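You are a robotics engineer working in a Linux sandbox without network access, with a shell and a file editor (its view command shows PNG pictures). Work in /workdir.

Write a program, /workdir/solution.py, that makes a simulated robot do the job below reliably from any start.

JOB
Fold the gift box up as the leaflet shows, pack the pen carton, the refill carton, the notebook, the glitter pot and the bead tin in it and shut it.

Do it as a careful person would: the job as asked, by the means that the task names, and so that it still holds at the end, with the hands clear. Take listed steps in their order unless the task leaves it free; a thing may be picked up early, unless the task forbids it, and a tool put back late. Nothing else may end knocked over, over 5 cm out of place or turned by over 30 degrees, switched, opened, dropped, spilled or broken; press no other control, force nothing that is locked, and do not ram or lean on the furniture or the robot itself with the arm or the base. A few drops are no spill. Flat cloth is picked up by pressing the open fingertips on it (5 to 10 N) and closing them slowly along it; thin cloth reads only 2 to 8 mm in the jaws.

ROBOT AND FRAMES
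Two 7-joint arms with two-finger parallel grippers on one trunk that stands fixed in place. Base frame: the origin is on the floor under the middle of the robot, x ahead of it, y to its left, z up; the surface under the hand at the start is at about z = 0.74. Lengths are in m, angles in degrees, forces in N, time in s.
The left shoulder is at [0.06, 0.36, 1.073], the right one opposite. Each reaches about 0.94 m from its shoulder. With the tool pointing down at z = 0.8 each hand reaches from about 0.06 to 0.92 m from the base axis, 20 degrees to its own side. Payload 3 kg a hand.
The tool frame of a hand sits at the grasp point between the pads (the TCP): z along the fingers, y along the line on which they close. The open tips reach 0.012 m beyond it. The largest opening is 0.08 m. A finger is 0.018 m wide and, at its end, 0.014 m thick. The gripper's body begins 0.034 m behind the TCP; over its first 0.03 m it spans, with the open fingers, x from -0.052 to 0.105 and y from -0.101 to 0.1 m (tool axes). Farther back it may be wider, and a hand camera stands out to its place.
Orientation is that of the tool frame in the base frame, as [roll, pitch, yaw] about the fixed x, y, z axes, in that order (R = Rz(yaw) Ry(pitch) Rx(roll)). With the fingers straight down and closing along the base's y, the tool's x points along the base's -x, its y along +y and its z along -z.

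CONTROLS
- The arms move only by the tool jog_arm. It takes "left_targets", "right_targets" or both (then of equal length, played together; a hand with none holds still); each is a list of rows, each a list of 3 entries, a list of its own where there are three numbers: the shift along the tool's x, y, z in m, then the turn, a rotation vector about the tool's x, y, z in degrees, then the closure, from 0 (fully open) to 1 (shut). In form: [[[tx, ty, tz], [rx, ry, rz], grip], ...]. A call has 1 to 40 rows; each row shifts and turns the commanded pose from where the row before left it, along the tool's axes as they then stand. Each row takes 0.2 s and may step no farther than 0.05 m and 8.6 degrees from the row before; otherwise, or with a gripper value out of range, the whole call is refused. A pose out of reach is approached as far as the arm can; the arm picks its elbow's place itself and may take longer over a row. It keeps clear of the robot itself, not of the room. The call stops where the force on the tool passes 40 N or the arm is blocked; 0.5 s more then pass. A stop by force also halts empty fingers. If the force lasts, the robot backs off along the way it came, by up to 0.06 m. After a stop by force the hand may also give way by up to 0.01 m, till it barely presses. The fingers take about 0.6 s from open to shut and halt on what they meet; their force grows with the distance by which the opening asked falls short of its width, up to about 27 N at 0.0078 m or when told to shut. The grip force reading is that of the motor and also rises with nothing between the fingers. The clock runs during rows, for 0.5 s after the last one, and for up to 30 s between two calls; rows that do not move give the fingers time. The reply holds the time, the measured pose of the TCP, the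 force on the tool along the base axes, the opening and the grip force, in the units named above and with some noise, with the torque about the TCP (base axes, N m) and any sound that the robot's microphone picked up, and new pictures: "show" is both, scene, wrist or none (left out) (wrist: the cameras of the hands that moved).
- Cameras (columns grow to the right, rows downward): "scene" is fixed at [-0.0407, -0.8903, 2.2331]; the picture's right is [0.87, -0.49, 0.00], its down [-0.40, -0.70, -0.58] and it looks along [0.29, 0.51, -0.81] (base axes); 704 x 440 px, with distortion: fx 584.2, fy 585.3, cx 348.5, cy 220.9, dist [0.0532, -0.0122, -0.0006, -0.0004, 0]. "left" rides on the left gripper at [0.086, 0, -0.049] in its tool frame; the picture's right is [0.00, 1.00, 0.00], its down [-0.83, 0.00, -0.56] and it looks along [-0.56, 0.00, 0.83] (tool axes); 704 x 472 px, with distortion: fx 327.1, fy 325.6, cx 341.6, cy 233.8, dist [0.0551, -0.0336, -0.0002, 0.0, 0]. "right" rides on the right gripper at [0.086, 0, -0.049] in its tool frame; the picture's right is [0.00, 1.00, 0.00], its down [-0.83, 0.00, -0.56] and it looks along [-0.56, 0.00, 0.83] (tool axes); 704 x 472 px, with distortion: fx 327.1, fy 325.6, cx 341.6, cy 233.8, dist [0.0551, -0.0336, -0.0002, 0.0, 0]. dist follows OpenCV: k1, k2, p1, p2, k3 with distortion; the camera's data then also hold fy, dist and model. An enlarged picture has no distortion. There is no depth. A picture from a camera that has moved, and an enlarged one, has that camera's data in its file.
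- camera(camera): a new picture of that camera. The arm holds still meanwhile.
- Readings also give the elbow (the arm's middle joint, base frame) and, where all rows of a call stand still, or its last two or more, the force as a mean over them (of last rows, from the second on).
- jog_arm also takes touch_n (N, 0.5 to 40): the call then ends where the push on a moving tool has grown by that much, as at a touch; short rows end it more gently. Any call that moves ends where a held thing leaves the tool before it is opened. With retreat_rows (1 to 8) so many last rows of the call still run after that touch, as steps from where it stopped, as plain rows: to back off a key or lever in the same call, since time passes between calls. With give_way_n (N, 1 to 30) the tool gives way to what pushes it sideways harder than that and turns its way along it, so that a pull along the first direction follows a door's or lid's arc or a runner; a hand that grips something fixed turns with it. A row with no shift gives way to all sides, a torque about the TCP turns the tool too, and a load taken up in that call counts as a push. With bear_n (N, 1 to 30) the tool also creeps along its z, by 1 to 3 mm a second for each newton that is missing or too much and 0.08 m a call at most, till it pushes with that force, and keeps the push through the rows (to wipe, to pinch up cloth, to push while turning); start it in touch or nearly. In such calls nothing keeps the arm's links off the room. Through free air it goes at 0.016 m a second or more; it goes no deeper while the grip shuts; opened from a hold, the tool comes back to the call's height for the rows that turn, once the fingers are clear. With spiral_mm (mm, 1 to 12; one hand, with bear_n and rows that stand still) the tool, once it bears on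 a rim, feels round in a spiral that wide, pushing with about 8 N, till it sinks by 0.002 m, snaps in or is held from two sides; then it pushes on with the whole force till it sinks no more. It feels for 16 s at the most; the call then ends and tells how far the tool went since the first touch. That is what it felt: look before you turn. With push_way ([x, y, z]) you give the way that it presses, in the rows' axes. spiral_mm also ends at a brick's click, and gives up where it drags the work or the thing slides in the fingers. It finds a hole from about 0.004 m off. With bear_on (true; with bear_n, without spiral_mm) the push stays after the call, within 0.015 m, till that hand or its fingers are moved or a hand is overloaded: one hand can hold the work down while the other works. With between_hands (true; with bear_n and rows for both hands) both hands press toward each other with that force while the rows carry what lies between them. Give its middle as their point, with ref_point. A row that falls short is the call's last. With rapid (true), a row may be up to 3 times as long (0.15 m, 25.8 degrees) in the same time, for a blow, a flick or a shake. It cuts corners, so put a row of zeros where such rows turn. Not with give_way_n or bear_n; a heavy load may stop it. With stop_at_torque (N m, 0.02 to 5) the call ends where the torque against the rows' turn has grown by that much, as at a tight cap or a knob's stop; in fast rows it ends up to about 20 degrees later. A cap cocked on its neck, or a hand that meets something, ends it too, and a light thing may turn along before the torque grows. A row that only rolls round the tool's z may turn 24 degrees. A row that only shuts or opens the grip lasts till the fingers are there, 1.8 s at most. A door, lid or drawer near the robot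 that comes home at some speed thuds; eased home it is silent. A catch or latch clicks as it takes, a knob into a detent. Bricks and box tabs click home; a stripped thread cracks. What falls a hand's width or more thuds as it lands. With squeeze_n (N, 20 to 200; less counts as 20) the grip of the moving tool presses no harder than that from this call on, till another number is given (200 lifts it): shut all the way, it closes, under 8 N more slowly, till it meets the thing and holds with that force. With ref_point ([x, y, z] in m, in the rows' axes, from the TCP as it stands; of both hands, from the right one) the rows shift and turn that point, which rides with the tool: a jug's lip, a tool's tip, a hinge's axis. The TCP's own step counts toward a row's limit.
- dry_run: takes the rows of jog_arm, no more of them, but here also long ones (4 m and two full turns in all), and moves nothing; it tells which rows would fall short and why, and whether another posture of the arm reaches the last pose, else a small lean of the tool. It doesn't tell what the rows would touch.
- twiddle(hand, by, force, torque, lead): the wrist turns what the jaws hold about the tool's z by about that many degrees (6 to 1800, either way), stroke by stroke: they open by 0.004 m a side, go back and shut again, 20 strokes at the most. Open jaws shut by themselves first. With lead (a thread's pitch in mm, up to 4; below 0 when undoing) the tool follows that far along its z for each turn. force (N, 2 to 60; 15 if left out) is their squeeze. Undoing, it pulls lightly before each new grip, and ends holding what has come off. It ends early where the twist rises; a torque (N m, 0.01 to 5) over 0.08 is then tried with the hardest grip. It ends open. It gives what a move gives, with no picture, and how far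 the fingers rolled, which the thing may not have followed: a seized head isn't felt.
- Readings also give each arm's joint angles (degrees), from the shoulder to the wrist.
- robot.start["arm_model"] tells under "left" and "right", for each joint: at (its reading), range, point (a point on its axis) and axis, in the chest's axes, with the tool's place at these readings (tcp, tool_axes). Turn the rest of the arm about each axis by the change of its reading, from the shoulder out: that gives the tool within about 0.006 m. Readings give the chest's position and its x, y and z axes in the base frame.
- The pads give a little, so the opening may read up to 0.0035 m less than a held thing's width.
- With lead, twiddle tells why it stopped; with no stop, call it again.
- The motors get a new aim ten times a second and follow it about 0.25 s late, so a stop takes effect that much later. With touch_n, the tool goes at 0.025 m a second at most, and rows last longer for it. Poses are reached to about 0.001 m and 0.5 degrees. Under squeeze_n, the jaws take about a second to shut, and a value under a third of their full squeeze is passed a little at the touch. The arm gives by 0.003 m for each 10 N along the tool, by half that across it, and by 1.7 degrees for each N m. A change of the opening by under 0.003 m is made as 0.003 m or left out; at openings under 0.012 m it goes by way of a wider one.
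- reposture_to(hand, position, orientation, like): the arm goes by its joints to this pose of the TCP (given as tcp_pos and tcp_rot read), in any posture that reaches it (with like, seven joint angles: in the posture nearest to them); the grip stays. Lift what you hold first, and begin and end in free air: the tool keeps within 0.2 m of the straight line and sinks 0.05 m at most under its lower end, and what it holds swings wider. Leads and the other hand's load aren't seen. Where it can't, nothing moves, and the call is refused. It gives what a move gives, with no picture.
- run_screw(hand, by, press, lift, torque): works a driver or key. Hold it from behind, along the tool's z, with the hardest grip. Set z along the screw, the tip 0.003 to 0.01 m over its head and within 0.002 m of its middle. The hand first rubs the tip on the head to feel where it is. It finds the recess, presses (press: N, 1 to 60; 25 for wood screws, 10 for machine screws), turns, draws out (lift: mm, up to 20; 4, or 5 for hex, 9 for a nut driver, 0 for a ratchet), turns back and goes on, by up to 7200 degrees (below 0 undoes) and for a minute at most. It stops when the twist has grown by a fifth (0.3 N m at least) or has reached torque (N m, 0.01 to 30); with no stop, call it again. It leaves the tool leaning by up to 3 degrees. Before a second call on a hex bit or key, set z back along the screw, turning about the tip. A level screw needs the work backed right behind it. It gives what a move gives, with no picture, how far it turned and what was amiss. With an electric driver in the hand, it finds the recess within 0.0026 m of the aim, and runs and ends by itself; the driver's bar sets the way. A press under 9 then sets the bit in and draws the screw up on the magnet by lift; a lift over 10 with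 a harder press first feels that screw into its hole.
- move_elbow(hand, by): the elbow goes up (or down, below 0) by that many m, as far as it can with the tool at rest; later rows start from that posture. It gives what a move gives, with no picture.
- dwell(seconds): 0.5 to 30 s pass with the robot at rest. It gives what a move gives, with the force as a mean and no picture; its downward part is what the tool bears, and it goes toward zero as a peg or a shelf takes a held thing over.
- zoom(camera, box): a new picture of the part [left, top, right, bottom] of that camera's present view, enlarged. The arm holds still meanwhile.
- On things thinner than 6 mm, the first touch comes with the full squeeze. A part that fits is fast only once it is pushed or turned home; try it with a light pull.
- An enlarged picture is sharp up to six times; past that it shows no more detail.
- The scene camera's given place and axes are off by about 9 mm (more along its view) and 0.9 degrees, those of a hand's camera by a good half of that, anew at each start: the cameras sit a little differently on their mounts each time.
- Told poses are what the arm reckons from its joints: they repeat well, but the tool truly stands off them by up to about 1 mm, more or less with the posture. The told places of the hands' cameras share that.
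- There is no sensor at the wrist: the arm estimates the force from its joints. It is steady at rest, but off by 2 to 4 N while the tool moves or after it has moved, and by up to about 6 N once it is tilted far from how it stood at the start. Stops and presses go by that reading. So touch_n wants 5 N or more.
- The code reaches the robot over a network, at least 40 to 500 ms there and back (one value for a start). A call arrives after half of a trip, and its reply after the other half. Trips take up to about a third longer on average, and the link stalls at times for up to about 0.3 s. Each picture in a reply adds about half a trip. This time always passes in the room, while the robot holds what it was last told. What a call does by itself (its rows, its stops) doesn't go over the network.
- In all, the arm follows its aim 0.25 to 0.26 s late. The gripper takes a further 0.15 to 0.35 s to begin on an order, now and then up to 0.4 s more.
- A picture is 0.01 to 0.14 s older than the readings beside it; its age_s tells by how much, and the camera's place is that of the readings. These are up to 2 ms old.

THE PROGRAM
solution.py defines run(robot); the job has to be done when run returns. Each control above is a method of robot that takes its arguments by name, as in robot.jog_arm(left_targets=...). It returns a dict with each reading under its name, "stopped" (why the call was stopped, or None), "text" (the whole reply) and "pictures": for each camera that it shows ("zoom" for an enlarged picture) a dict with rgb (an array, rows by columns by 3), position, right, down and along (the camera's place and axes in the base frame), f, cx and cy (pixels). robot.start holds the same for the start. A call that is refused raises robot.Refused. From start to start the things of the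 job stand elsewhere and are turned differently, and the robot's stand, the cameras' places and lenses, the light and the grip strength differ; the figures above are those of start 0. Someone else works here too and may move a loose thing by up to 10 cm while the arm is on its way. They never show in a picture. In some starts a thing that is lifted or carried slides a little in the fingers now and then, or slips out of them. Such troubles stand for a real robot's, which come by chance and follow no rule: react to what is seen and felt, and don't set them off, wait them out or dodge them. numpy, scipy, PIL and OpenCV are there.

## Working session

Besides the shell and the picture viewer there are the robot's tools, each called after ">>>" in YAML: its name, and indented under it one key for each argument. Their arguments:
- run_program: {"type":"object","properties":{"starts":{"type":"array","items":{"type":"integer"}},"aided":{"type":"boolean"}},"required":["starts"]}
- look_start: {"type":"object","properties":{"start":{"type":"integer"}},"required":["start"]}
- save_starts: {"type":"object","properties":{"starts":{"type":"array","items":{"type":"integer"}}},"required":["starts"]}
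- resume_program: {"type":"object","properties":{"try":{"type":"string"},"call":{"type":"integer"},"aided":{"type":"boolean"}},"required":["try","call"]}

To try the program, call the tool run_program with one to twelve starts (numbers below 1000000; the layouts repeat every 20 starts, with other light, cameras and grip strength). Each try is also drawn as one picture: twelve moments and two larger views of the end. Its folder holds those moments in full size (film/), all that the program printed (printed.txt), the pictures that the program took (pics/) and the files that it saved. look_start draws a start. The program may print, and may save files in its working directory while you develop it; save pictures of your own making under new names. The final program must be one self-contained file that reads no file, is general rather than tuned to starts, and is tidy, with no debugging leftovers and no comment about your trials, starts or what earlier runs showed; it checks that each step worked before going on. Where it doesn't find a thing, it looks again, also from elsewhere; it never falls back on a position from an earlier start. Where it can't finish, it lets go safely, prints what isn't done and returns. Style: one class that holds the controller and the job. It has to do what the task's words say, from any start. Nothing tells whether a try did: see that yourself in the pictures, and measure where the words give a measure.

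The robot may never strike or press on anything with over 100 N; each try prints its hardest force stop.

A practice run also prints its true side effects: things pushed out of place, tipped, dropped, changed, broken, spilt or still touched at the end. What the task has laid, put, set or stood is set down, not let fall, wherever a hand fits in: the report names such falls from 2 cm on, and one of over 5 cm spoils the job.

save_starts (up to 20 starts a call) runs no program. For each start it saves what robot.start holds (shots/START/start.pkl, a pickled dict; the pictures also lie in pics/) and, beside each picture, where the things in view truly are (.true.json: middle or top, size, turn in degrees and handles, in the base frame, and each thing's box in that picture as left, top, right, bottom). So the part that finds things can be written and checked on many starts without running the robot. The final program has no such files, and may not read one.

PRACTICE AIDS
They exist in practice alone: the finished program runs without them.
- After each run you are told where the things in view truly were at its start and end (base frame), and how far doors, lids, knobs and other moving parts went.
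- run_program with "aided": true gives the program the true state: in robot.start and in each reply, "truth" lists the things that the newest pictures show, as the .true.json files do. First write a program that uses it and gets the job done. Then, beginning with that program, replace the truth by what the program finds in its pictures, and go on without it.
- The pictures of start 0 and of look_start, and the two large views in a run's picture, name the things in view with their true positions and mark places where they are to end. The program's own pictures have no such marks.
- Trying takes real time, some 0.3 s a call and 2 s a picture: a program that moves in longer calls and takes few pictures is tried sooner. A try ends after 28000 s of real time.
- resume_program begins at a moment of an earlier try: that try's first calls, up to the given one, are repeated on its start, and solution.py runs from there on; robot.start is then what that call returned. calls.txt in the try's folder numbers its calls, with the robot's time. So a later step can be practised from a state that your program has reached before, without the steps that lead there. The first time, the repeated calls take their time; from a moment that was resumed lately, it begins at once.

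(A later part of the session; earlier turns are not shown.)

>>> run_program:
  starts: [10,8]
  aided: true

```text
start 10: the program ran to its end; ended at 188 s after 94 calls; force stops 1, the hardest at 40 N; side effects: none; picture: runs/029_start10/film.png
truly, at the start (base frame, m): gift box middle [0.576, -0.201, 0.741], turned 178.0 degrees; pen carton middle [0.607, 0.142, 0.768], turned -171.0 degrees; gift box inside top [0.576, -0.203, 0.743], turned 178.0 degrees; refill carton middle [0.606, 0.2, 0.766], turned -168.0 degrees; notebook middle [0.625, 0.298, 0.766], turned -165.0 degrees; glitter pot middle [0.539, 0.256, 0.767], turned -169.0 degrees; bead tin middle [0.524, 0.329, 0.767], turned -169.0 degrees; gift box left side middle [0.692, -0.205, 0.741], turned to 0.0 degrees (shut 90.0, open 0.0); gift box left front ear middle [0.696, -0.083, 0.741], turned to -0.0 degrees (shut 90.0, open 0.0); gift box front wall middle [0.581, -0.08, 0.741], turned to -0.0 degrees (shut 90.0, open 0.0); gift box wall top middle [0.582, -0.053, 0.741], turned to -0.0 degrees (shut 90.0, open 0.0); gift box inner wall middle [0.582, -0.026, 0.741], turned to 0.0 degrees (shut 90.0, open 0.0); gift box leaflet middle [0.902, -0.201, 0.873], turned -90.0 degrees; gift box left back ear middle [0.688, -0.325, 0.741], turned to 0.0 degrees (shut 90.0, open 0.0); gift box back wall middle [0.572, -0.322, 0.741], turned to -0.0 degrees (shut 90.0, open 0.0); order board middle [0.587, 0.245, 0.749], turned -169.0 degrees
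truly, at the end (base frame, m): gift box middle [0.63, -0.177, 0.742], turned 176.0 degrees; pen carton middle [0.607, 0.142, 0.768], turned -171.0 degrees; gift box inside top [0.63, -0.179, 0.743], turned 176.0 degrees; refill carton middle [0.606, 0.2, 0.766], turned -168.0 degrees; notebook middle [0.625, 0.298, 0.766], turned -165.0 degrees; glitter pot middle [0.539, 0.256, 0.767], turned -169.0 degrees; bead tin middle [0.524, 0.329, 0.767], turned -169.0 degrees; gift box lid flap middle [0.607, -0.523, 0.747], turned to 17.2 degrees (shut 90.0, open 0.0); gift box lid middle [0.614, -0.413, 0.741], turned to 0.2 degrees (shut 90.0, open 0.0); gift box right lid wing middle [0.509, -0.409, 0.747], turned to 16.2 degrees (shut 90.0, open 0.0); gift box left lid wing middle [0.719, -0.423, 0.744], turned to 7.1 degrees (shut 90.0, open 0.0); gift box back wall middle [0.622, -0.298, 0.742], turned to -0.2 degrees (shut 90.0, open 0.0); gift box right back ear middle [0.508, -0.289, 0.748], turned to -0.0 degrees (shut 90.0, open 0.0); gift box left back ear middle [0.737, -0.305, 0.746], turned to 0.2 degrees (shut 90.0, open 0.0); order board middle [0.587, 0.245, 0.749], turned -169.0 degrees; gift box right side middle [0.516, -0.169, 0.748], turned to 15.7 degrees (shut 90.0, open 0.0)
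truly, parts that move: gift box left side turns from 90 (shut) to 0 (open) degrees: 0 at the start, 0 to 22.8 on the way, 9.5 at the end; gift box left front ear turns from 90 (shut) to 0 (open) degrees: -0 at the start, -0 to 0.1 on the way, 0.1 at the end; gift box front wall turns from 90 (shut) to 0 (open) degrees: -0 at the start, -0 to 0.1 on the way, 0 at the end; gift box wall top turns from 90 (shut) to 0 (open) degrees: -0 at the start, -0 to -0 on the way, 0 at the end; gift box inner wall turns from 90 (shut) to 0 (open) degrees: 0 at the start, 0 to 0 on the way, 0 at the end; gift box left back ear turns from 90 (shut) to 0 (open) degrees: 0 at the start, 0 to 0.3 on the way, 0.2 at the end; gift box back wall turns from 90 (shut) to 0 (open) degrees: -0 at the start, -0.2 to 0.1 on the way, -0.2 at the end; gift box right side turns from 90 (shut) to 0 (open) degrees: 0 at the start, 0 to 39.3 on the way, 15.7 at the end
right side 0 -> 15.7 [16. -0.] met w74.7 f0 F2,6 p-0.8 a0.0 | press w74.7 f0 F8,27 p-1.6 a0.0 | shut w74.4 f19 F7,27 p-1.5 a0.1 | [13 w73.8] w73.5 f17 F8,25 p6.6 a13.3 | [24 w72.4] w72.0 f18 F5,23 p12.6 a23.5 | [38 w69.6] w65.9 f18 F7,28 p20.8 a37.7 | [40 w69.0] w65.0 f15 F6,28 p22.0 a39.3
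left side 0 -> 9.5 [23.  3.] met w74.0 f0 F1,4 p-0.6 a0.1 | press w74.0 f0 F2,23 p-1.4 a0.2 | shut w73.3 f18 F2,23 p-1.5 a0.3 | [13 w72.7] w72.5 f16 F1,21 p6.4 a12.9 | [24 w71.3] w70.6 f17 F1,21 p12.6 a22.8 | [38 w68.5] w27.3 f0 F-2,4 p20.8 a9.5 | [40 w67.9] w0.0 f1 F-0,3 p0.0 a9.5
right lid wing 0 -> 16.2 [11. -0.] met w74.0 f0 F2,5 p-0.9 a0.2 | press w74.0 f0 F6,26 p-1.5 a0.1 | shut w73.5 f18 F6,25 p-1.6 a0.1 | [12 w73.1] w72.8 f17 F7,26 p4.2 a11.3 | [26 w71.4] w71.1 f17 F5,24 p11.0 a24.7 | [36 w69.3] w68.4 f16 F4,24 p15.7 a35.2 | [40 w68.3] w66.3 f16 F4,26 p18.2 a40.3
  call 70 stopped: stopped in row 3 (right hand): the force on the tool passed its limit at 40 N (the readings are from after the stop); the commanded pose is now the measured one
left lid wing 0 -> 7.0 [2. 0.] met w73.7 f0 F2,4 p-0.8 a0.3 | press w74.4 f1 F-1,25 p-1.2 a0.3 | shut w73.1 f17 F-1,24 p-1.4 a0.4 | [12 w72.7] w72.5 f15 F-0,25 p4.4 a11.5 | [26 w71.0] w70.9 f16 F-1,23 p11.2 a24.6 | [36 w68.9] w32.8 f0 F1,6 p15.9 a7.0
lid flap 0 -> 17.2 [ 0. 24.] met w74.4 f1 F2,7 p-1.0 a0.5 | press w74.4 f1 F4,27 p-1.5 a0.2 | shut w73.7 f19 F3,26 p-1.4 a0.3 | [15 w73.0] w72.4 f15 F3,29 p6.9 a16.5 | [25 w71.6] w70.9 f17 F4,26 p11.5 a25.8 | [39 w68.7] w63.4 f15 F7,25 p18.3 a40.9 | [40 w68.5] w58.8 f16 F11,25 p19.3 a40.5

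start 8: the program ran to its end; ended at 126 s after 82 calls; force stops 7, the hardest at 45 N; side effects: none; picture: runs/029_start8/film.png
truly, at the start (base frame, m): gift box middle [0.529, -0.111, 0.741], turned 164.0 degrees; pen carton middle [0.477, 0.421, 0.768], turned -24.0 degrees; gift box inside top [0.529, -0.113, 0.743], turned 164.0 degrees; refill carton middle [0.446, 0.372, 0.766], turned -22.0 degrees; notebook middle [0.376, 0.3, 0.766], turned -18.0 degrees; glitter pot middle [0.472, 0.288, 0.767], turned -22.0 degrees; bead tin middle [0.443, 0.219, 0.767], turned -22.0 degrees; order board middle [0.437, 0.324, 0.749], turned -22.0 degrees; gift box front wall middle [0.563, 0.005, 0.741], turned to -0.0 degrees (shut 90.0, open 0.0); gift box wall top middle [0.571, 0.031, 0.741], turned to -0.0 degrees (shut 90.0, open 0.0); gift box inner wall middle [0.579, 0.057, 0.741], turned to 0.0 degrees (shut 90.0, open 0.0); gift box left front ear middle [0.675, -0.026, 0.741], turned to -0.0 degrees (shut 90.0, open 0.0); gift box right front ear middle [0.453, 0.039, 0.741], turned to -0.0 degrees (shut 90.0, open 0.0); gift box leaflet middle [0.829, -0.057, 0.873], turned -102.0 degrees; gift box left side middle [0.64, -0.144, 0.741], turned to 0.0 degrees (shut 90.0, open 0.0); gift box right side middle [0.418, -0.078, 0.741], turned to 0.0 degrees (shut 90.0, open 0.0)
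truly, at the end (base frame, m): gift box middle [0.518, -0.093, 0.741], turned 165.0 degrees; pen carton middle [0.477, 0.421, 0.768], turned -24.0 degrees; refill carton middle [0.446, 0.372, 0.766], turned -22.0 degrees; notebook middle [0.376, 0.3, 0.766], turned -18.0 degrees; glitter pot middle [0.472, 0.288, 0.767], turned -22.0 degrees; bead tin middle [0.443, 0.219, 0.767], turned -22.0 degrees; gift box lid flap middle [0.428, -0.428, 0.744], turned to 8.5 degrees (shut 90.0, open 0.0); gift box lid middle [0.457, -0.321, 0.741], turned to -0.0 degrees (shut 90.0, open 0.0); gift box right lid wing middle [0.354, -0.297, 0.747], turned to 15.6 degrees (shut 90.0, open 0.0); gift box left lid wing middle [0.558, -0.352, 0.742], turned to 0.2 degrees (shut 90.0, open 0.0); gift box back wall middle [0.487, -0.21, 0.741], turned to -0.0 degrees (shut 90.0, open 0.0); order board middle [0.437, 0.324, 0.749], turned -22.0 degrees; gift box left back ear middle [0.599, -0.239, 0.742], turned to 0.6 degrees (shut 90.0, open 0.0); gift box right back ear middle [0.376, -0.179, 0.742], turned to 0.5 degrees (shut 90.0, open 0.0); gift box left side middle [0.63, -0.123, 0.742], turned to 0.5 degrees (shut 90.0, open 0.0); gift box right side middle [0.407, -0.063, 0.742], turned to 0.1 degrees (shut 90.0, open 0.0)
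truly, parts that move: gift box front wall turns from 90 (shut) to 0 (open) degrees: -0 at the start, -0 to 0.5 on the way, 0.1 at the end; gift box wall top turns from 90 (shut) to 0 (open) degrees: -0 at the start, -0.1 to -0 on the way, -0 at the end; gift box inner wall turns from 90 (shut) to 0 (open) degrees: 0 at the start, -0.1 to 0 on the way, -0.1 at the end; gift box left front ear turns from 90 (shut) to 0 (open) degrees: -0 at the start, -0 to 0.8 on the way, 0.8 at the end; gift box right front ear turns from 90 (shut) to 0 (open) degrees: -0 at the start, -0 to 1.3 on the way, 1.2 at the end; gift box left side turns from 90 (shut) to 0 (open) degrees: 0 at the start, 0 to 0.5 on the way, 0.5 at the end; gift box right side turns from 90 (shut) to 0 (open) degrees: 0 at the start, 0 to 0.2 on the way, 0.1 at the end; gift box right back ear turns from 90 (shut) to 0 (open) degrees: 0 at the start, 0 to 1.3 on the way, 0.5 at the end
  call 9 stopped: stopped in row 3 (right hand): the force on the tool passed its limit at 45 N (the readings are from after the stop); the commanded pose is now the measured one
right side 0 -> 0.2 [28. -2.] met w75.0 f0 F2,6 p-0.8 a0.0 | press w74.9 f1 F6,26 p-1.3 a0.0 | shut w72.7 f22 F7,27 p-1.5 a0.1 | [13 w72.1] w65.7 f3 F-2,1 p-1.2 a0.2
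  call 17 stopped: stopped in row 6 (right hand): the force on the tool passed its limit at 40 N (the readings are from after the stop); the commanded pose is now the measured one
  call 24 stopped: stopped in row 1 (right hand): the force on the tool passed its limit at 40 N (the readings are from after the stop); the commanded pose is now the measured one
  call 25 stopped: stopped in row 4 (right hand): the force on the tool passed its limit at 40 N (the readings are from after the stop); the commanded pose is now the measured one
left side 0 -> 0.1 [-40.  -4.] met w74.1 f1 F3,4 p-0.9 a0.1 | press w74.2 f0 F1,26 p-1.4 a0.1 | shut w50.8 f1 F1,-1 p-1.5 a0.0 | [13 w50.2] w11.8 f1 F0,-0 p0.1 a-0.0
right lid wing 0 -> 15.7 [14.  3.] met w75.5 f2 F6,11 p-1.7 a0.1 | press w75.5 f3 F5,26 p-1.3 a0.5 | shut w73.9 f22 F6,26 p-1.3 a0.7 | [12 w73.5] w72.9 f22 F6,22 p4.9 a12.7 | [26 w71.8] w70.6 f22 F6,27 p11.6 a26.0 | [36 w69.7] w65.5 f22 F11,31 p16.8 a35.8 | [40 w68.7] w59.8 f22 F13,33 p19.3 a39.1
  call 59 stopped: stopped in row 1 (right hand): the force on the tool passed its limit at 40 N (the readings are from after the stop); the commanded pose is now the measured one
  call 60 stopped: stopped in row 4 (right hand): the force on the tool passed its limit at 40 N (the readings are from after the stop); the commanded pose is now the measured one
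  call 61 stopped: stopped in row 2 (right hand): the force on the tool passed its limit at 40 N (the readings are from after the stop); the commanded pose is now the measured one
left lid wing 0 -> 0.1 [-16.   6.] met w74.3 f0 F4,9 p-0.5 a0.7 | press w74.3 f1 F2,26 p-1.3 a0.4 | shut w42.6 f2 F1,-0 p-1.6 a0.0 | [12 w42.2] w0.0 f0 F-2,4 p0.0 a-0.1
lid flap 0 -> 8.5 [-1. 12.] met w74.3 f0 F4,13 p-1.2 a0.5 | press w74.3 f0 F5,29 p-1.3 a0.2 | shut w73.9 f22 F5,30 p-1.1 a0.6 | [15 w73.2] w70.6 f22 F4,28 p6.9 a16.5 | [25 w71.8] w64.8 f22 F9,29 p12.6 a26.8 | [39 w68.9] w0.0 f16 F-0,2 p0.0 a8.5 | [40 w68.7] w0.0 f16 F-1,2 p0.0 a8.5
```

```bash
cd /workdir; ls; ls dev runs; cat dev/lib.py; cat dev/f4.py
```

```text
dev
pics
runs
shots
solution.py
start0
tmp
dev:
f1.py
f2.py
f3.py
f4.py
f5.py
lib.py
mk.sh
vis.py

runs:
002_start2
003_start3
004_start10
005_start10
006_start10
007_start10
008_start10
009_start10
010_start10
011_start16
012_start10
013_start10
014_start10
015_start10
016_start10
017_start10
018_start10
019_start10
020_start10
021_start10
022_start10
023_start10
024_start10
025_start10
025_start15
025_start8
026_start10
026_start8
027_start10
028_start10
028_start8
029_start10
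029_start8
import json, math, pickle
import numpy as np, cv2
from scipy.spatial.transform import Rotation as Rot
np.set_printoptions(precision=4,suppress=True,linewidth=200)
def rx(a): return Rot.from_euler('x',a,degrees=True).as_matrix()
def ry(a): return Rot.from_euler('y',a,degrees=True).as_matrix()
def rz(a): return Rot.from_euler('z',a,degrees=True).as_matrix()
DOWN=np.diag([-1.,1,-1])
V=lambda *a: np.array(a,float)
class Dev:
    def __init__(s,robot,frame=None):
        s.r=robot; s.last=robot.start; s.cmd={}; s.grip={}; s.T={}; s.n=0
        for h in('left','right'):
            s.cmd[h]=s.meas(h); s.grip[h]=float(np.clip(1-robot.start[h+'_width']/0.08,0,1))
            if s.grip[h]<0.01: s.grip[h]=0.
            if s.grip[h]>0.98: s.grip[h]=1.
        s.note(robot.start)
        if frame is not None: s.setframe(*frame)
        elif 'gift box' in s.T: s.truthframe()
    def setframe(s,x,y,yaw): s.o=V(x,y,0.74); s.B=rz(yaw); s.yaw=yaw
    def truthframe(s):
        b=s.T['gift box']; s.setframe(b['centre'][0],b['centre'][1],(b['yaw']+360)%360-180)
    def note(s,r):
        if 'left_tcp_pos' in r and 'right_tcp_pos' in r: s.last=r
        else: s.last={**s.last,**r}
        t=r.get('truth')
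        if t:
            s.fresh=[x['name'] for x in t]
            for x in t: s.T[x['name']]=x
        return r
    def meas(s,h):
        return V(*s.last[h+'_tcp_pos']),Rot.from_euler('xyz',s.last[h+'_tcp_rot'],degrees=True).as_matrix()
    def W(s,p): return s.o+s.B@(np.array(p,float)/1000)
    def L(s,p): return 1000*s.B.T@(np.array(p,float)-s.o)
    def tip(s,h):
        p,R=s.meas(h); return s.L(p+R@V(0,0,0.012))
    def pose(s,p,R,off=(0,0,12)):
        """tool point off (mm) at box point p (mm), R in box axes"""
        Rw=s.B@R; return s.W(p)-Rw@(np.array(off,float)/1000),Rw
    def path(s,h,way,v,w):
        p,R=s.cmd[h]; g=s.grip[h]; out=[]
        for q in way:
            p2,R2=q[0],q[1]; g2=q[2] if len(q)>2 and q[2] is not None else g
            rv=Rot.from_matrix(R.T@R2).as_rotvec()
            n=max(1,math.ceil(np.linalg.norm(p2-p)/(v*0.2)-1e-6),math.ceil(np.degrees(np.linalg.norm(rv))/(w*0.2)-1e-6))
            for k in range(1,n+1): out.append((p+(p2-p)*k/n,R@Rot.from_rotvec(rv*k/n).as_matrix(),g2))
            p,R,g=p2,R2,g2
        return out
    def move(s,left=None,right=None,v=0.2,w=40,quiet=True,**o):
        P={h:s.path(h,way,v,w) for h,way in(('left',left),('right',right)) if way}
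        n=max(len(p) for p in P.values())
        for h in P: P[h]+= [P[h][-1]]*(n-len(P[h]))
        for i in range(0,n,40):
            a={}
            for h in P:
                p,R=s.cmd[h]; rows=[]
                for p2,R2,g in P[h][i:i+40]:
                    rows.append([(R.T@(p2-p)).tolist(),Rot.from_matrix(R.T@R2).as_rotvec(degrees=True).tolist(),float(g)]); p,R=p2,R2
                a[h+'_targets']=rows; s.cmd[h]=(p,R); s.grip[h]=g
            r=s.note(s.r.jog_arm(**a,**o)); s.n+=1
            if not quiet: print(r['text'])
            if r['stopped']:
                print('  call',s.n,'stopped:',r['stopped'])
                for h in P: s.cmd[h]=s.meas(h)
                return r
            for h in P:
                e=np.linalg.norm(s.meas(h)[0]-s.cmd[h][0])
                if e>0.02: print('  call',s.n,h,'off by',round(e,4))
        return r
    def state(s,tag=''):
        print(tag,'n',s.n,'t',s.last['time_s'],' '.join(f"{h[0]} tip {s.tip(h).round(1)} F {(s.B.T@V(*s.last[h+'_wrist_force'])).round(1)} w {s.last[h+'_width']}" for h in('left','right')))
    def angles(s,tag=''):
        b=s.T['gift box']
        print(tag,'n',s.n,'box',s.L(b['centre']).round(0),round((b['yaw']-s.yaw+360)%360-180,1),'tilt',b['tilt'],{n[9:]:s.T[n]['now'] for n in s.fresh if 'now' in s.T[n] and abs(s.T[n]['now'])>0.5})
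    def cam(s,c):
        s.n+=1; return s.note(s.r.camera(camera=c))['pictures'][c]
    def zoomat(s,c,pw,half):
        k=s.camd(c); d=pw-V(*k['position']); z=d@V(*k['along'])
        u=k['cx']+k['f']*(d@V(*k['right']))/z; vv=k['cy']+k['f']*(d@V(*k['down']))/z; r=k['f']*half/z
        H,W=k['rgb'].shape[:2]; a=H/W
        s.n+=1
        return s.note(s.r.zoom(camera=c,box=[max(0,u-r),max(0,vv-r*a),min(W,u+r),min(H,vv+r*a)]))['pictures']['zoom']
    def camd(s,c):
        if c=='scene':
            if not hasattr(s,'sc'): s.sc=s.r.start.get('pictures',{}).get('scene') or s.cam('scene')
            return s.sc
        p,R=s.meas(c)
        return dict(position=p+R@V(.086,0,-.049),right=R@V(0,1,0),down=R@V(-.827,0,-.562),along=R@V(-.562,0,.827),f=327,cx=342,cy=234,rgb=np.zeros((472,704)))
    def snap(s,tag='',p=(0,0,20),half=0.25,c='scene'):
        s.zoomat(c,s.W(p),half); s.angles(tag)
class Hinge:
    """u outward, t along, z up (mm); cam=+1: camera on the +t side (t = z x u)"""
    def __init__(s,d,hand,p,udir,cam,name,z0=0):
        s.d=d; s.h=hand; s.p=V(p[0],p[1],z0); s.u=V(udir[0],udir[1],0); s.t=np.cross(V(0,0,1),s.u); s.name=name
        x=s.t*cam; z=V(0,0,-1); y=np.cross(z,x); s.R0=np.stack([x,y,z],1); s.s=float(np.sign(y@s.u))
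    def P(s,u,z,phi,yoff=0,wc=None,t=0,zoff=12):
        """tool point yoff outward of the centre on the tip plane at (u,z); phi>0 leans the top inward"""
        R=Rot.from_rotvec(-s.t*phi,degrees=True).as_matrix()@s.R0
        return s.d.pose(s.p+s.u*u+s.t*t+V(0,0,z),R,(0,s.s*yoff,zoff))+((None if wc is None else float(np.clip(1-wc/80,0,1))),)
    def uz(s,yoff):
        p,R=s.d.meas(s.h); q=s.d.L(p+R@V(0,s.s*yoff,12)/1000)-s.p; return V(q@s.u,q[2])
    def st(s,tag):
        d=s.d; w=d.last[s.h+'_width']*1000; F=d.B.T@V(*d.last[s.h+'_wrist_force']); b=d.T['gift box']
        print(tag,'n',d.n,'A',s.uz(w/2).round(1),'B',s.uz(-w/2).round(1),'w',round(w,1),'f',d.last[s.h+'_finger_force'],'F',V(F@s.u,F[2]).round(1),'ang',d.T.get('gift box '+s.name,{}).get('now'),'box',d.L(b['centre']).round(0),round((b['yaw']-d.yaw+360)%360-180,1),b['tilt'])
def U(a): return V(np.cos(np.radians(a)),np.sin(np.radians(a)))
def N(a): return U(a+90)
def edge(L,th): return V(0,1.45)+L*U(th)-1.45*N(th)
def loaded(H,tip,phi,wc,F=(0,0),at=None,M=0,t=0):
    """tip: middle of the tip plane (u,z); F: force of the hand on the work at point at"""
    F=V(*F); tcp=tip+12*N(phi); at=tip if at is None else at
    dp=0.15*(F@U(phi))*U(phi)+0.35*(F@N(phi))*N(phi)
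    r=(at-tcp)/1000; dphi=1.7*(r[0]*F[1]-r[1]*F[0]+M)
    return H.P(*(tcp+dp),phi+dphi,0,wc,t=t,zoff=0)
def foot(ub,phi):
    """inner tip corner of finger B standing on the card, rolling from its pad corner onto its heel"""
    if phi<5.7: return V(ub,2.9)
    return V(ub-13,2.9)+13*U(phi)+1.3*-N(phi)
def leanmax(w): return np.degrees(np.arctan2(44.7,88-w/2))-3
def stroke(L,th0,thmax,span=75):
    E=edge(L,th0); phi=-np.degrees(1.7/span) if E[1]<12 else 0.
    want=26 if th0<48 else 14
    while True:
        ub=(E@U(phi)-span-foot(0,phi)@U(phi))/U(phi)[0]; h=(E-foot(ub,phi))@N(phi)
        if h<=want or phi>30: break
        phi+=0.25
    ub=max(ub,-L-12); plan=[]; w=span; r=None
    for th in np.arange(th0,thmax+0.01,0.25):
        if r is None and th<90+phi:
            E=edge(L,th)
            while (E-foot(ub,phi))@N(phi)>h and phi<leanmax(w): phi+=0.05
            if phi>leanmax(w):
                if th-phi<50: break
                phi=leanmax(w)
            w=(E-foot(ub,phi))@U(phi)
        else:
            if r is None: r=L-(E-foot(ub,phi))@N(phi)
            A=edge(r,th)
            if th>145:
                for _ in range(9):
                    phi+=np.degrees((A-w*U(phi)-foot(ub,phi))[1]/(w+10)); ub+=(A-w*U(phi)-foot(ub,phi))[0]
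            else:
                for _ in range(9): phi=min(leanmax(w),phi+np.degrees((A-foot(ub,phi))@N(phi)/(w+13)))
                w=(edge(0,th)-foot(ub,phi))@N(th)/(U(phi)@N(th))
        plan.append((th,phi,w,ub))
    rows=[plan[0]]
    for q in plan[1:]:
        if abs(q[1]-rows[-1][1])>=1.5 or abs(q[2]-rows[-1][2])>=1.0 or q is plan[-1]: rows.append(q)
    return rows
def lever(H,L,th0,thmax=175,press=26,push=5,dbg=0,hold=0,span=75):
    d=H.d; mv=lambda way,**o:d.move(**{H.h:way},**o)
    rows=stroke(L,th0,thmax,span); _,ph0,w0,ub=rows[0]; fix=V(0,0,0); log=[]
    def st(ub,phi,w,wc,V_,up=0,Hh=0,M=0):
        B=foot(ub,phi)+V(0,up)+fix[:2]; return loaded(H,B+w/2*U(phi),phi+fix[2],wc,(-Hh,-V_),B-(13*U(phi) if phi>5.7 else 0),M)
    def feel():
        F=d.B.T@V(*d.last[H.h+'_wrist_force'])-F0; w=d.last[H.h+'_width']*1000; A,B=H.uz(w/2),H.uz(-w/2)
        return F@H.u,F[2],w,np.degrees(np.arctan2(A[1]-B[1],A[0]-B[0]))
    def note(t): 
        h,v,w,p=feel(); log.append(f"{t} w{w:.1f} f{d.last[H.h+'_finger_force']:.0f} F{h:.0f},{v:.0f} p{p:.1f} a{ang(d,H.name)}")
    mv([st(ub-0.5,ph0,w0+5,w0+5,0,50),st(ub-0.5,ph0,w0+5,w0+5,0,6)])
    F0=d.B.T@V(*d.last[H.h+'_wrist_force'])
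    mv([st(ub-0.5,ph0+0.3,w0+5,w0+5,6)],v=0.015)
    wc=w0-0.7
    mv([st(ub-0.5,ph0+0.3,w0+5,wc,6),st(ub-0.5,ph0+0.3,w0+2,wc,6),st(ub-0.5,ph0+0.3,w0,wc,6),st(ub-0.5,ph0+0.3,w0,wc,6)]); note('met')
    w=feel()[2]; off=w-w0; fix[0]=H.uz(-w/2)[0]-foot(ub,ph0)[0]
    mv([st(ub,ph0+0.4,w,wc,press*0.8)],v=0.015)
    for k in range(3):
        h,v,w,p=feel()
        if k==0: h+=push; v+=press*0.2; p-=0.4
        elif abs(h-push)<2 and abs(v-press)<3 and abs(p-ph0)<0.15: break
        fix+=V((h-push)*0.15,(v-press)*0.3,(ph0-p)*0.9)
        mv([st(ub,ph0,w0+off,wc,press,Hh=push)]*2)
    note('press')
    shut=th0<3
    if shut: wc=0; mv([st(ub,ph0,w0+off-0.6,wc,press,Hh=push)]*4,squeeze_n=20); note('shut')
    while feel()[2]-wc<3.3 and wc>w0-9:
        wc-=3.1; mv([st(ub,ph0,w0+off-0.4,wc,press,Hh=push)]*3); note('step')
    off=feel()[2]-w0
    way=[]; nxt=th0+dbg; done=[]
    for i,(th,phi,w,ub) in enumerate(rows):
        w+=off; M=0.07+0.0017*th
        need=np.interp(th-phi,[25,45,90,120],[3.3,0,-1,0.5])
        if rows[min(i+1,len(rows)-1)][2]+off-wc<need: wc-=3.1
        way.append(st(ub,phi,w,wc,press,Hh=np.interp(th,[90,140],[push,0]),M=M+np.interp(th,[100,160],[0,-0.5])))
        done.append((th,way[-1]))
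        if dbg and th>=nxt or i==len(rows)-1:
            r=mv(way,v=0.1,w=20); way=[]; nxt+=dbg
            note(f'[{th:.0f} w{w:.1f}]')
            if r['stopped']: break
    if hold: d.note(d.r.dwell(seconds=hold))
    rest=max(0.6*(th-14),th0); k=min(i for i,q in enumerate(rows) if q[0]>=min(th,rest+8))
    back=[q[1] for q in done[k:]][::-2]
    k=min(k,len(done)-1)
    th,phi,w,ub=rows[k]; w+=off; wc=80*(1-done[k][1][2])
    if shut: wc=feel()[2]+1; mv([done[-1][1][:2]+(1-wc/80,)]*3); th,phi,w,ub=rows[len(done)-1]; w+=off; mv([st(ub,phi,w,wc,3)])
    else: mv(back+[done[k][1],st(ub,phi,w,wc,3)],v=0.1,w=25)
    w2=min(80,w+24)
    mv([st(ub,phi,w,w2,0,1),st(ub,phi,(w+w2)/2,w2,0,2),st(ub,phi,w2,w2,0,3),st(ub+3,phi,w2,w2,0,10)],v=0.1)
    mv([st(ub+14,phi,80,80,0,45),st(ub+14,0,80,80,0,70)])
    print(H.name,th0,'->',ang(d,H.name),d.L(d.T['gift box']['centre']).round()[:2],' | '.join(log))
def park(d):
    d.move(left=[(V(0.3,0.5,1.1),d.cmd['left'][1])],v=0.25)

FLAPS={'right side':((-91.5,0),(-1,0),1,47.5),'left side':((91.5,0),(1,0),-1,47.5),
 'right lid wing':((-87,-245),(-1,0),1,39.5),'left lid wing':((87,-245),(1,0),-1,39.5),'lid flap':((0,-327.6),(0,-1),-1,40.1),'inner wall':((0,151.2),(0,1),1,45.3)}
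def hinge(d,name,hand='right'):
    d.truthframe(); p,u,c,L=FLAPS[name]; return Hinge(d,hand,p,u,c,name),L
def ang(d,name): return d.T['gift box '+name]['now']
```

View /workdir/start0/pics/000_scene.png

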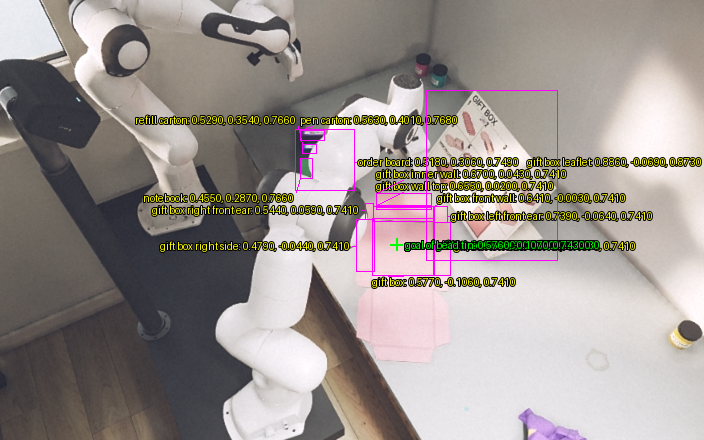

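View /workdir/start0/pics/000_right.png

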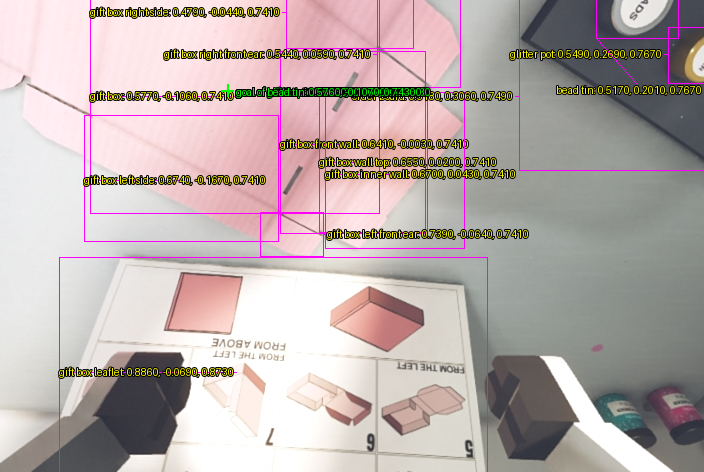

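```bash
cd /workdir; for r in 028_start10 028_start8 029_start10 029_start8; do echo == $r; head -c 3000 runs/$r/printed.txt; done; tail -30 solution.py
```

```text
== 028_start10
right side 0 -> 23.6 [ 7. -1.] met w74.7 f0 F2,6 p-0.9 a0.0 | press w74.6 f0 F7,26 p-1.6 a0.0 | step w74.4 f7 F6,26 p-1.5 a0.1 | step w74.4 f15 F6,26 p-1.6 a0.0 | [27 w71.9] w72.0 f10 F5,23 p13.7 a25.3 | [52 w65.6] w61.2 f7 F6,25 p28.5 a49.6 | [60 w62.5] w55.6 f0 F2,20 p33.1 a23.6
  call 26 right off by 0.0128
  call 27 right off by 0.0143
  call 28 right off by 0.0142
  call 29 right off by 0.0123
left side 0 -> 0.2 [-3. -0.] met w74.7 f0 F0,4 p-0.5 a0.1 | press w74.7 f0 F1,23 p-1.0 a0.3 | step w74.5 f8 F0,25 p-1.2 a0.1 | [27 w72.0] w67.7 f0 F-3,20 p14.5 a0.1 | [52 w65.7] w59.4 f0 F-3,20 p28.3 a0.2 | [60 w62.6] w58.5 f0 F-1,20 p33.0 a0.2
right lid wing 0 -> 27.9 [3. 0.] met w73.8 f0 F1,6 p-0.9 a0.1 | press w73.8 f0 F5,25 p-1.5 a0.1 | step w73.5 f7 F5,25 p-1.6 a0.1 | step w73.5 f12 F5,25 p-1.6 a0.1 | [26 w71.4] w70.6 f14 F5,25 p11.3 a25.4 | [53 w64.4] w62.4 f8 F5,25 p23.7 a52.2 | [60 w61.9] w60.7 f3 F4,25 p26.6 a57.8
  call 61 right off by 0.0132
  call 62 right off by 0.0142
  call 63 right off by 0.0142
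  call 64 right off by 0.0143
  call 65 right off by 0.0135
left lid wing 0 -> 16.8 [-4. -0.] met w73.8 f0 F1,3 p-0.8 a0.1 | press w73.8 f0 F1,24 p-1.5 a0.2 | step w73.6 f7 F1,24 p-1.6 a0.2 | step w73.5 f13 F-1,24 p-1.6 a0.2 | [26 w71.4] w69.9 f12 F3,24 p11.2 a24.6 | [53 w64.4] w57.3 f0 F-1,21 p23.5 a16.8 | [60 w61.9] w56.7 f0 F2,21 p27.1 a16.8
  call 80 right off by 0.0122
  call 81 right off by 0.0122
  call 82 right off by 0.0123
lid flap 0 -> 22.0 [-0.  6.] met w73.6 f0 F3,5 p-0.8 a0.2 | press w73.6 f0 F3,24 p-1.4 a0.2 | step w73.2 f6 F2,25 p-1.4 a0.2 | step w73.1 f13 F3,25 p-1.4 a0.3 | [25 w71.0] w69.0 f10 F3,22 p11.3 a24.6 | [52 w64.3] w60.5 f5 F6,27 p24.2 a50.0 | [60 w61.5] w55.6 f0 F6,21 p27.2 a22.0
== 028_start8
right side 0 -> 6.8 [4. 0.] met w74.9 f0 F1,6 p-0.9 a0.0 | press w74.9 f0 F5,24 p-1.3 a0.0 | step w74.6 f6 F5,25 p-1.4 a0.1 | [27 w72.1] w71.7 f8 F4,21 p14.1 a25.6 | [52 w65.8] w56.8 f0 F-1,15 p28.4 a6.8 | [60 w62.7] w56.0 f0 F2,17 p33.2 a6.8
  call 24 right off by 0.0132
  call 25 right off by 0.0132
  call 26 right off by 0.0134
left side 0 -> 0.1 [-3.  0.] met w73.8 f0 F1,5 p-0.7 a0.2 | press w74.2 f0 F-1,24 p-1.5 a0.2 | step w73.5 f5 F-0,26 p-1.3 a0.2 | step w73.4 f11 F0,27 p-1.2 a0.4 | [27 w70.9] w65.0 f0 F-4,22 p14.2 a0.1 | [52 w64.6] w55.9 f0 F-3,21 p28.3 a0.1 | [60 w61.5] w53.3 f0 F-2,20 p33.0 a0.1
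  call 49 stopped: stopped in row 2 (right hand): the force on the tool passed its limit at 40 N (the readings are from after the stop); the commanded pose is now the measured one
right lid wing 0 -> 15.5 [3. 1.] met w74.5 f0 F1,6 p-0.9 a0.1 | press w74.5 f0 F5,25 p-1.3 a0.5 | step w74.2 f6 F7,25 p-1.4 a0.4 | step w74.1 f13 F5,24 p-1.2 a0.8 | [26 w72.0] w71.5 f19 F5,25 p11.2 a25.3 | [53 w65.0] w59.5 f0 F4,22 p23.9 a15.5 | [60 w62.5] w58.7 f0 F4,24 p27.2 a15.5
left lid wing 0 -> 0.3 [-1.  2.] met w74.6 f2 F3,10 p-1.5 a0.5 | press w74.5 f1 F4,26 p-0.9 a1.0 | step w74.3 f6 F3,26 p-1.1 a0.7 | step w74.2 f13 F3,26 p-1.2 a0.6 | [26 w72.1] w67.8 f0 F-2,26 p11.9 a0.2 | [53 w65.1] w59.2 f0 F-0,21 p24.1 a0.2 | [60 w62.6] w58.5 f0 F2,22 p27.1 a0.2
lid flap 0 -> 14.1 [0. 0.] met w74.8 f0 F3,10 p-1.0 a0.3 | press w74.8 f1 F4,25 p-1.5 a0.2 | step w74.5 f6 F4,26 p-1.1 a0.9 | [25 w72.4] w72.1 f7 F2,22 p11.2 a25.3 | [52 w65.7] w59.8 f0 F2,18 p24.0 a14.1 | [60 w62.9] w59.1 f0 F3,20 p27.4 a14.1
== 029_start10
right side 0 -> 15.7 [16. -0.] met w74.7 f0 F2,6 p-0.8 a0.0 | press w74.7 f0 F8,27 p-1.6 a0.0 | shut w74.4 f19 F7,27 p-1.5 a0.1 | [13 w73.8] w73.5 f17 F8,25 p6.6 a13.3 | [24 w72.4] w72.0 f18 F5,23 p12.6 a23.5 | [38 w69.6] w65.9 f18 F7,28 p20.8 a37.7 | [40 w69.0] w65.0 f15 F6,28 p22.0 a39.3
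left side 0 -> 9.5 [23.  3.] met w74.0 f0 F1,4 p-0.6 a0.1 | press w74.0 f0 F2,23 p-1.4 a0.2 | shut w73.3 f18 F2,23 p-1.5 a0.3 | [13 w72.7] w72.5 f16 F1,21 p6.4 a12.9 | [24 w71.3] w70.6 f17 F1,21 p12.6 a22.8 | [38 w68.5] w27.3 f0 F-2,4 p20.8 a9.5 | [40 w67.9] w0.0 f1 F-0,3 p0.0 a9.5
right lid wing 0 -> 16.2 [11. -0.] met w74.0 f0 F2,5 p-0.9 a0.2 | press w74.0 f0 F6,26 p-1.5 a0.1 | shut w73.5 f18 F6,25 p-1.6 a0.1 | [12 w73.1] w72.8 f17 F7,26 p4.2 a11.3 | [26 w71.4] w71.1 f17 F5,24 p11.0 a24.7 | [36 w69.3] w68.4 f16 F4,24 p15.7 a35.2 | [40 w68.3] w66.3 f16 F4,26 p18.2 a40.3
  call 70 stopped: stopped in row 3 (right hand): the force on the tool passed its limit at 40 N (the readings are from after the stop); the commanded pose is now the measured one
left lid wing 0 -> 7.0 [2. 0.] met w73.7 f0 F2,4 p-0.8 a0.3 | press w74.4 f1 F-1,25 p-1.2 a0.3 | shut w73.1 f17 F-1,24 p-1.4 a0.4 | [12 w72.7] w72.5 f15 F-0,25 p4.4 a11.5 | [26 w71.0] w70.9 f16 F-1,23 p11.2 a24.6 | [36 w68.9] w32.8 f0 F1,6 p15.9 a7.0
lid flap 0 -> 17.2 [ 0. 24.] met w74.4 f1 F2,7 p-1.0 a0.5 | press w74.4 f1 F4,27 p-1.5 a0.2 | shut w73.7 f19 F3,26 p-1.4 a0.3 | [15 w73.0] w72.4 f15 F3,29 p6.9 a16.5 | [25 w71.6] w70.9 f17 F4,26 p11.5 a25.8 | [39 w68.7] w63.4 f15 F7,25 p18.3 a40.9 | [40 w68.5] w58.8 f16 F11,25 p19.3 a40.5
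== 029_start8
  call 9 stopped: stopped in row 3 (right hand): the force on the tool passed its limit at 45 N (the readings are from after the stop); the commanded pose is now the measured one
right side 0 -> 0.2 [28. -2.] met w75.0 f0 F2,6 p-0.8 a0.0 | press w74.9 f1 F6,26 p-1.3 a0.0 | shut w72.7 f22 F7,27 p-1.5 a0.1 | [13 w72.1] w65.7 f3 F-2,1 p-1.2 a0.2
  call 17 stopped: stopped in row 6 (right hand): the force on the tool passed its limit at 40 N (the readings are from after the stop); the commanded pose is now the measured one
  call 24 stopped: stopped in row 1 (right hand): the force on the tool passed its limit at 40 N (the readings are from after the stop); the commanded pose is now the measured one
  call 25 stopped: stopped in row 4 (right hand): the force on the tool passed its limit at 40 N (the readings are from after the stop); the commanded pose is now the measured one
left side 0 -> 0.1 [-40.  -4.] met w74.1 f1 F3,4 p-0.9 a0.1 | press w74.2 f0 F1,26 p-1.4 a0.1 | shut w50.8 f1 F1,-1 p-1.5 a0.0 | [13 w50.2] w11.8 f1 F0,-0 p0.1 a-0.0
right lid wing 0 -> 15.7 [14.  3.] met w75.5 f2 F6,11 p-1.7 a0.1 | press w75.5 f3 F5,26 p-1.3 a0.5 | shut w73.9 f22 F6,26 p-1.3 a0.7 | [12 w73.5] w72.9 f22 F6,22 p4.9 a12.7 | [26 w71.8] w70.6 f22 F6,27 p11.6 a26.0 | [36 w69.7] w65.5 f22 F11,31 p16.8 a35.8 | [40 w68.7] w59.8 f22 F13,33 p19.3 a39.1
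  call 59 stopped: stopped in row 1 (right hand): the force on the tool passed its limit at 40 N (the readings are from after the stop); the commanded pose is now the measured one
  call 60 stopped: stopped in row 4 (right hand): the force on the tool passed its limit at 40 N (the readings are from after the stop); the commanded pose is now the measured one
  call 61 stopped: stopped in row 2 (right hand): the force on the tool passed its limit at 40 N (the readings are from after the stop); the commanded pose is now the measured one
left lid wing 0 -> 0.1 [-16.   6.] met w74.3 f0 F4,9 p-0.5 a0.7 | press w74.3 f1 F2,26 p-1.3 a0.4 | shut w42.6 f2 F1,-0 p-1.6 a0.0 | [12 w42.2] w0.0 f0 F-2,4 p0.0 a-0.1
lid flap 0 -> 8.5 [-1. 12.] met w74.3 f0 F4,13 p-1.2 a0.5 | press w74.3 f0 F5,29 p-1.3 a0.2 | shut w73.9 f22 F5,30 p-1.1 a0.6 | [15 w73.2] w70.6 f22 F4,28 p6.9 a16.5 | [25 w71.8] w64.8 f22 F9,29 p12.6 a26.8 | [39 w68.9] w0.0 f16 F-0,2 p0.0 a8.5 | [40 w68.7] w0.0 f16 F-1,2 p0.0 a8.5
            r=mv(way,v=0.1,w=20); way=[]; nxt+=dbg
            note(f'[{th:.0f} w{w:.1f}]')
            if r['stopped']: break
    if hold: d.note(d.r.dwell(seconds=hold))
    rest=max(0.6*(th-14),th0); k=min(i for i,q in enumerate(rows) if q[0]>=min(th,rest+8))
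    back=[q[1] for q in done[k:]][::-2]
    k=min(k,len(done)-1)
    th,phi,w,ub=rows[k]; w+=off; wc=80*(1-done[k][1][2])
    if shut: wc=feel()[2]+1; mv([done[-1][1][:2]+(1-wc/80,)]*3); th,phi,w,ub=rows[len(done)-1]; w+=off; mv([st(ub,phi,w,wc,3)])
    else: mv(back+[done[k][1],st(ub,phi,w,wc,3)],v=0.1,w=25)
    w2=min(80,w+24)
    mv([st(ub,phi,w,w2,0,1),st(ub,phi,(w+w2)/2,w2,0,2),st(ub,phi,w2,w2,0,3),st(ub+3,phi,w2,w2,0,10)],v=0.1)
    mv([st(ub+14,phi,80,80,0,45),st(ub+14,0,80,80,0,70)])
    print(H.name,th0,'->',ang(d,H.name),d.L(d.T['gift box']['centre']).round()[:2],' | '.join(log))
def park(d):
    d.move(left=[(V(0.3,0.5,1.1),d.cmd['left'][1])],v=0.25)

FLAPS={'right side':((-91.5,0),(-1,0),1,47.5),'left side':((91.5,0),(1,0),-1,47.5),
 'right lid wing':((-87,-245),(-1,0),1,39.5),'left lid wing':((87,-245),(1,0),-1,39.5),'lid flap':((0,-327.6),(0,-1),-1,40.1),'inner wall':((0,151.2),(0,1),1,45.3)}
def hinge(d,name,hand='right'):
    d.truthframe(); p,u,c,L=FLAPS[name]; return Hinge(d,hand,p,u,c,name),L
def ang(d,name): return d.T['gift box '+name]['now']
def run(robot):
    d=Dev(robot)
    for name in ('right side','left side','right lid wing','left lid wing','lid flap'):
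        H,L=hinge(d,name)
        d.move(right=[H.P(-30,170,0)]); d.cam('right')
        H,L=hinge(d,name)
        lever(H,L,0,thmax=40,dbg=12,press=27)
        d.move(right=[H.P(-30,170,0)])
```

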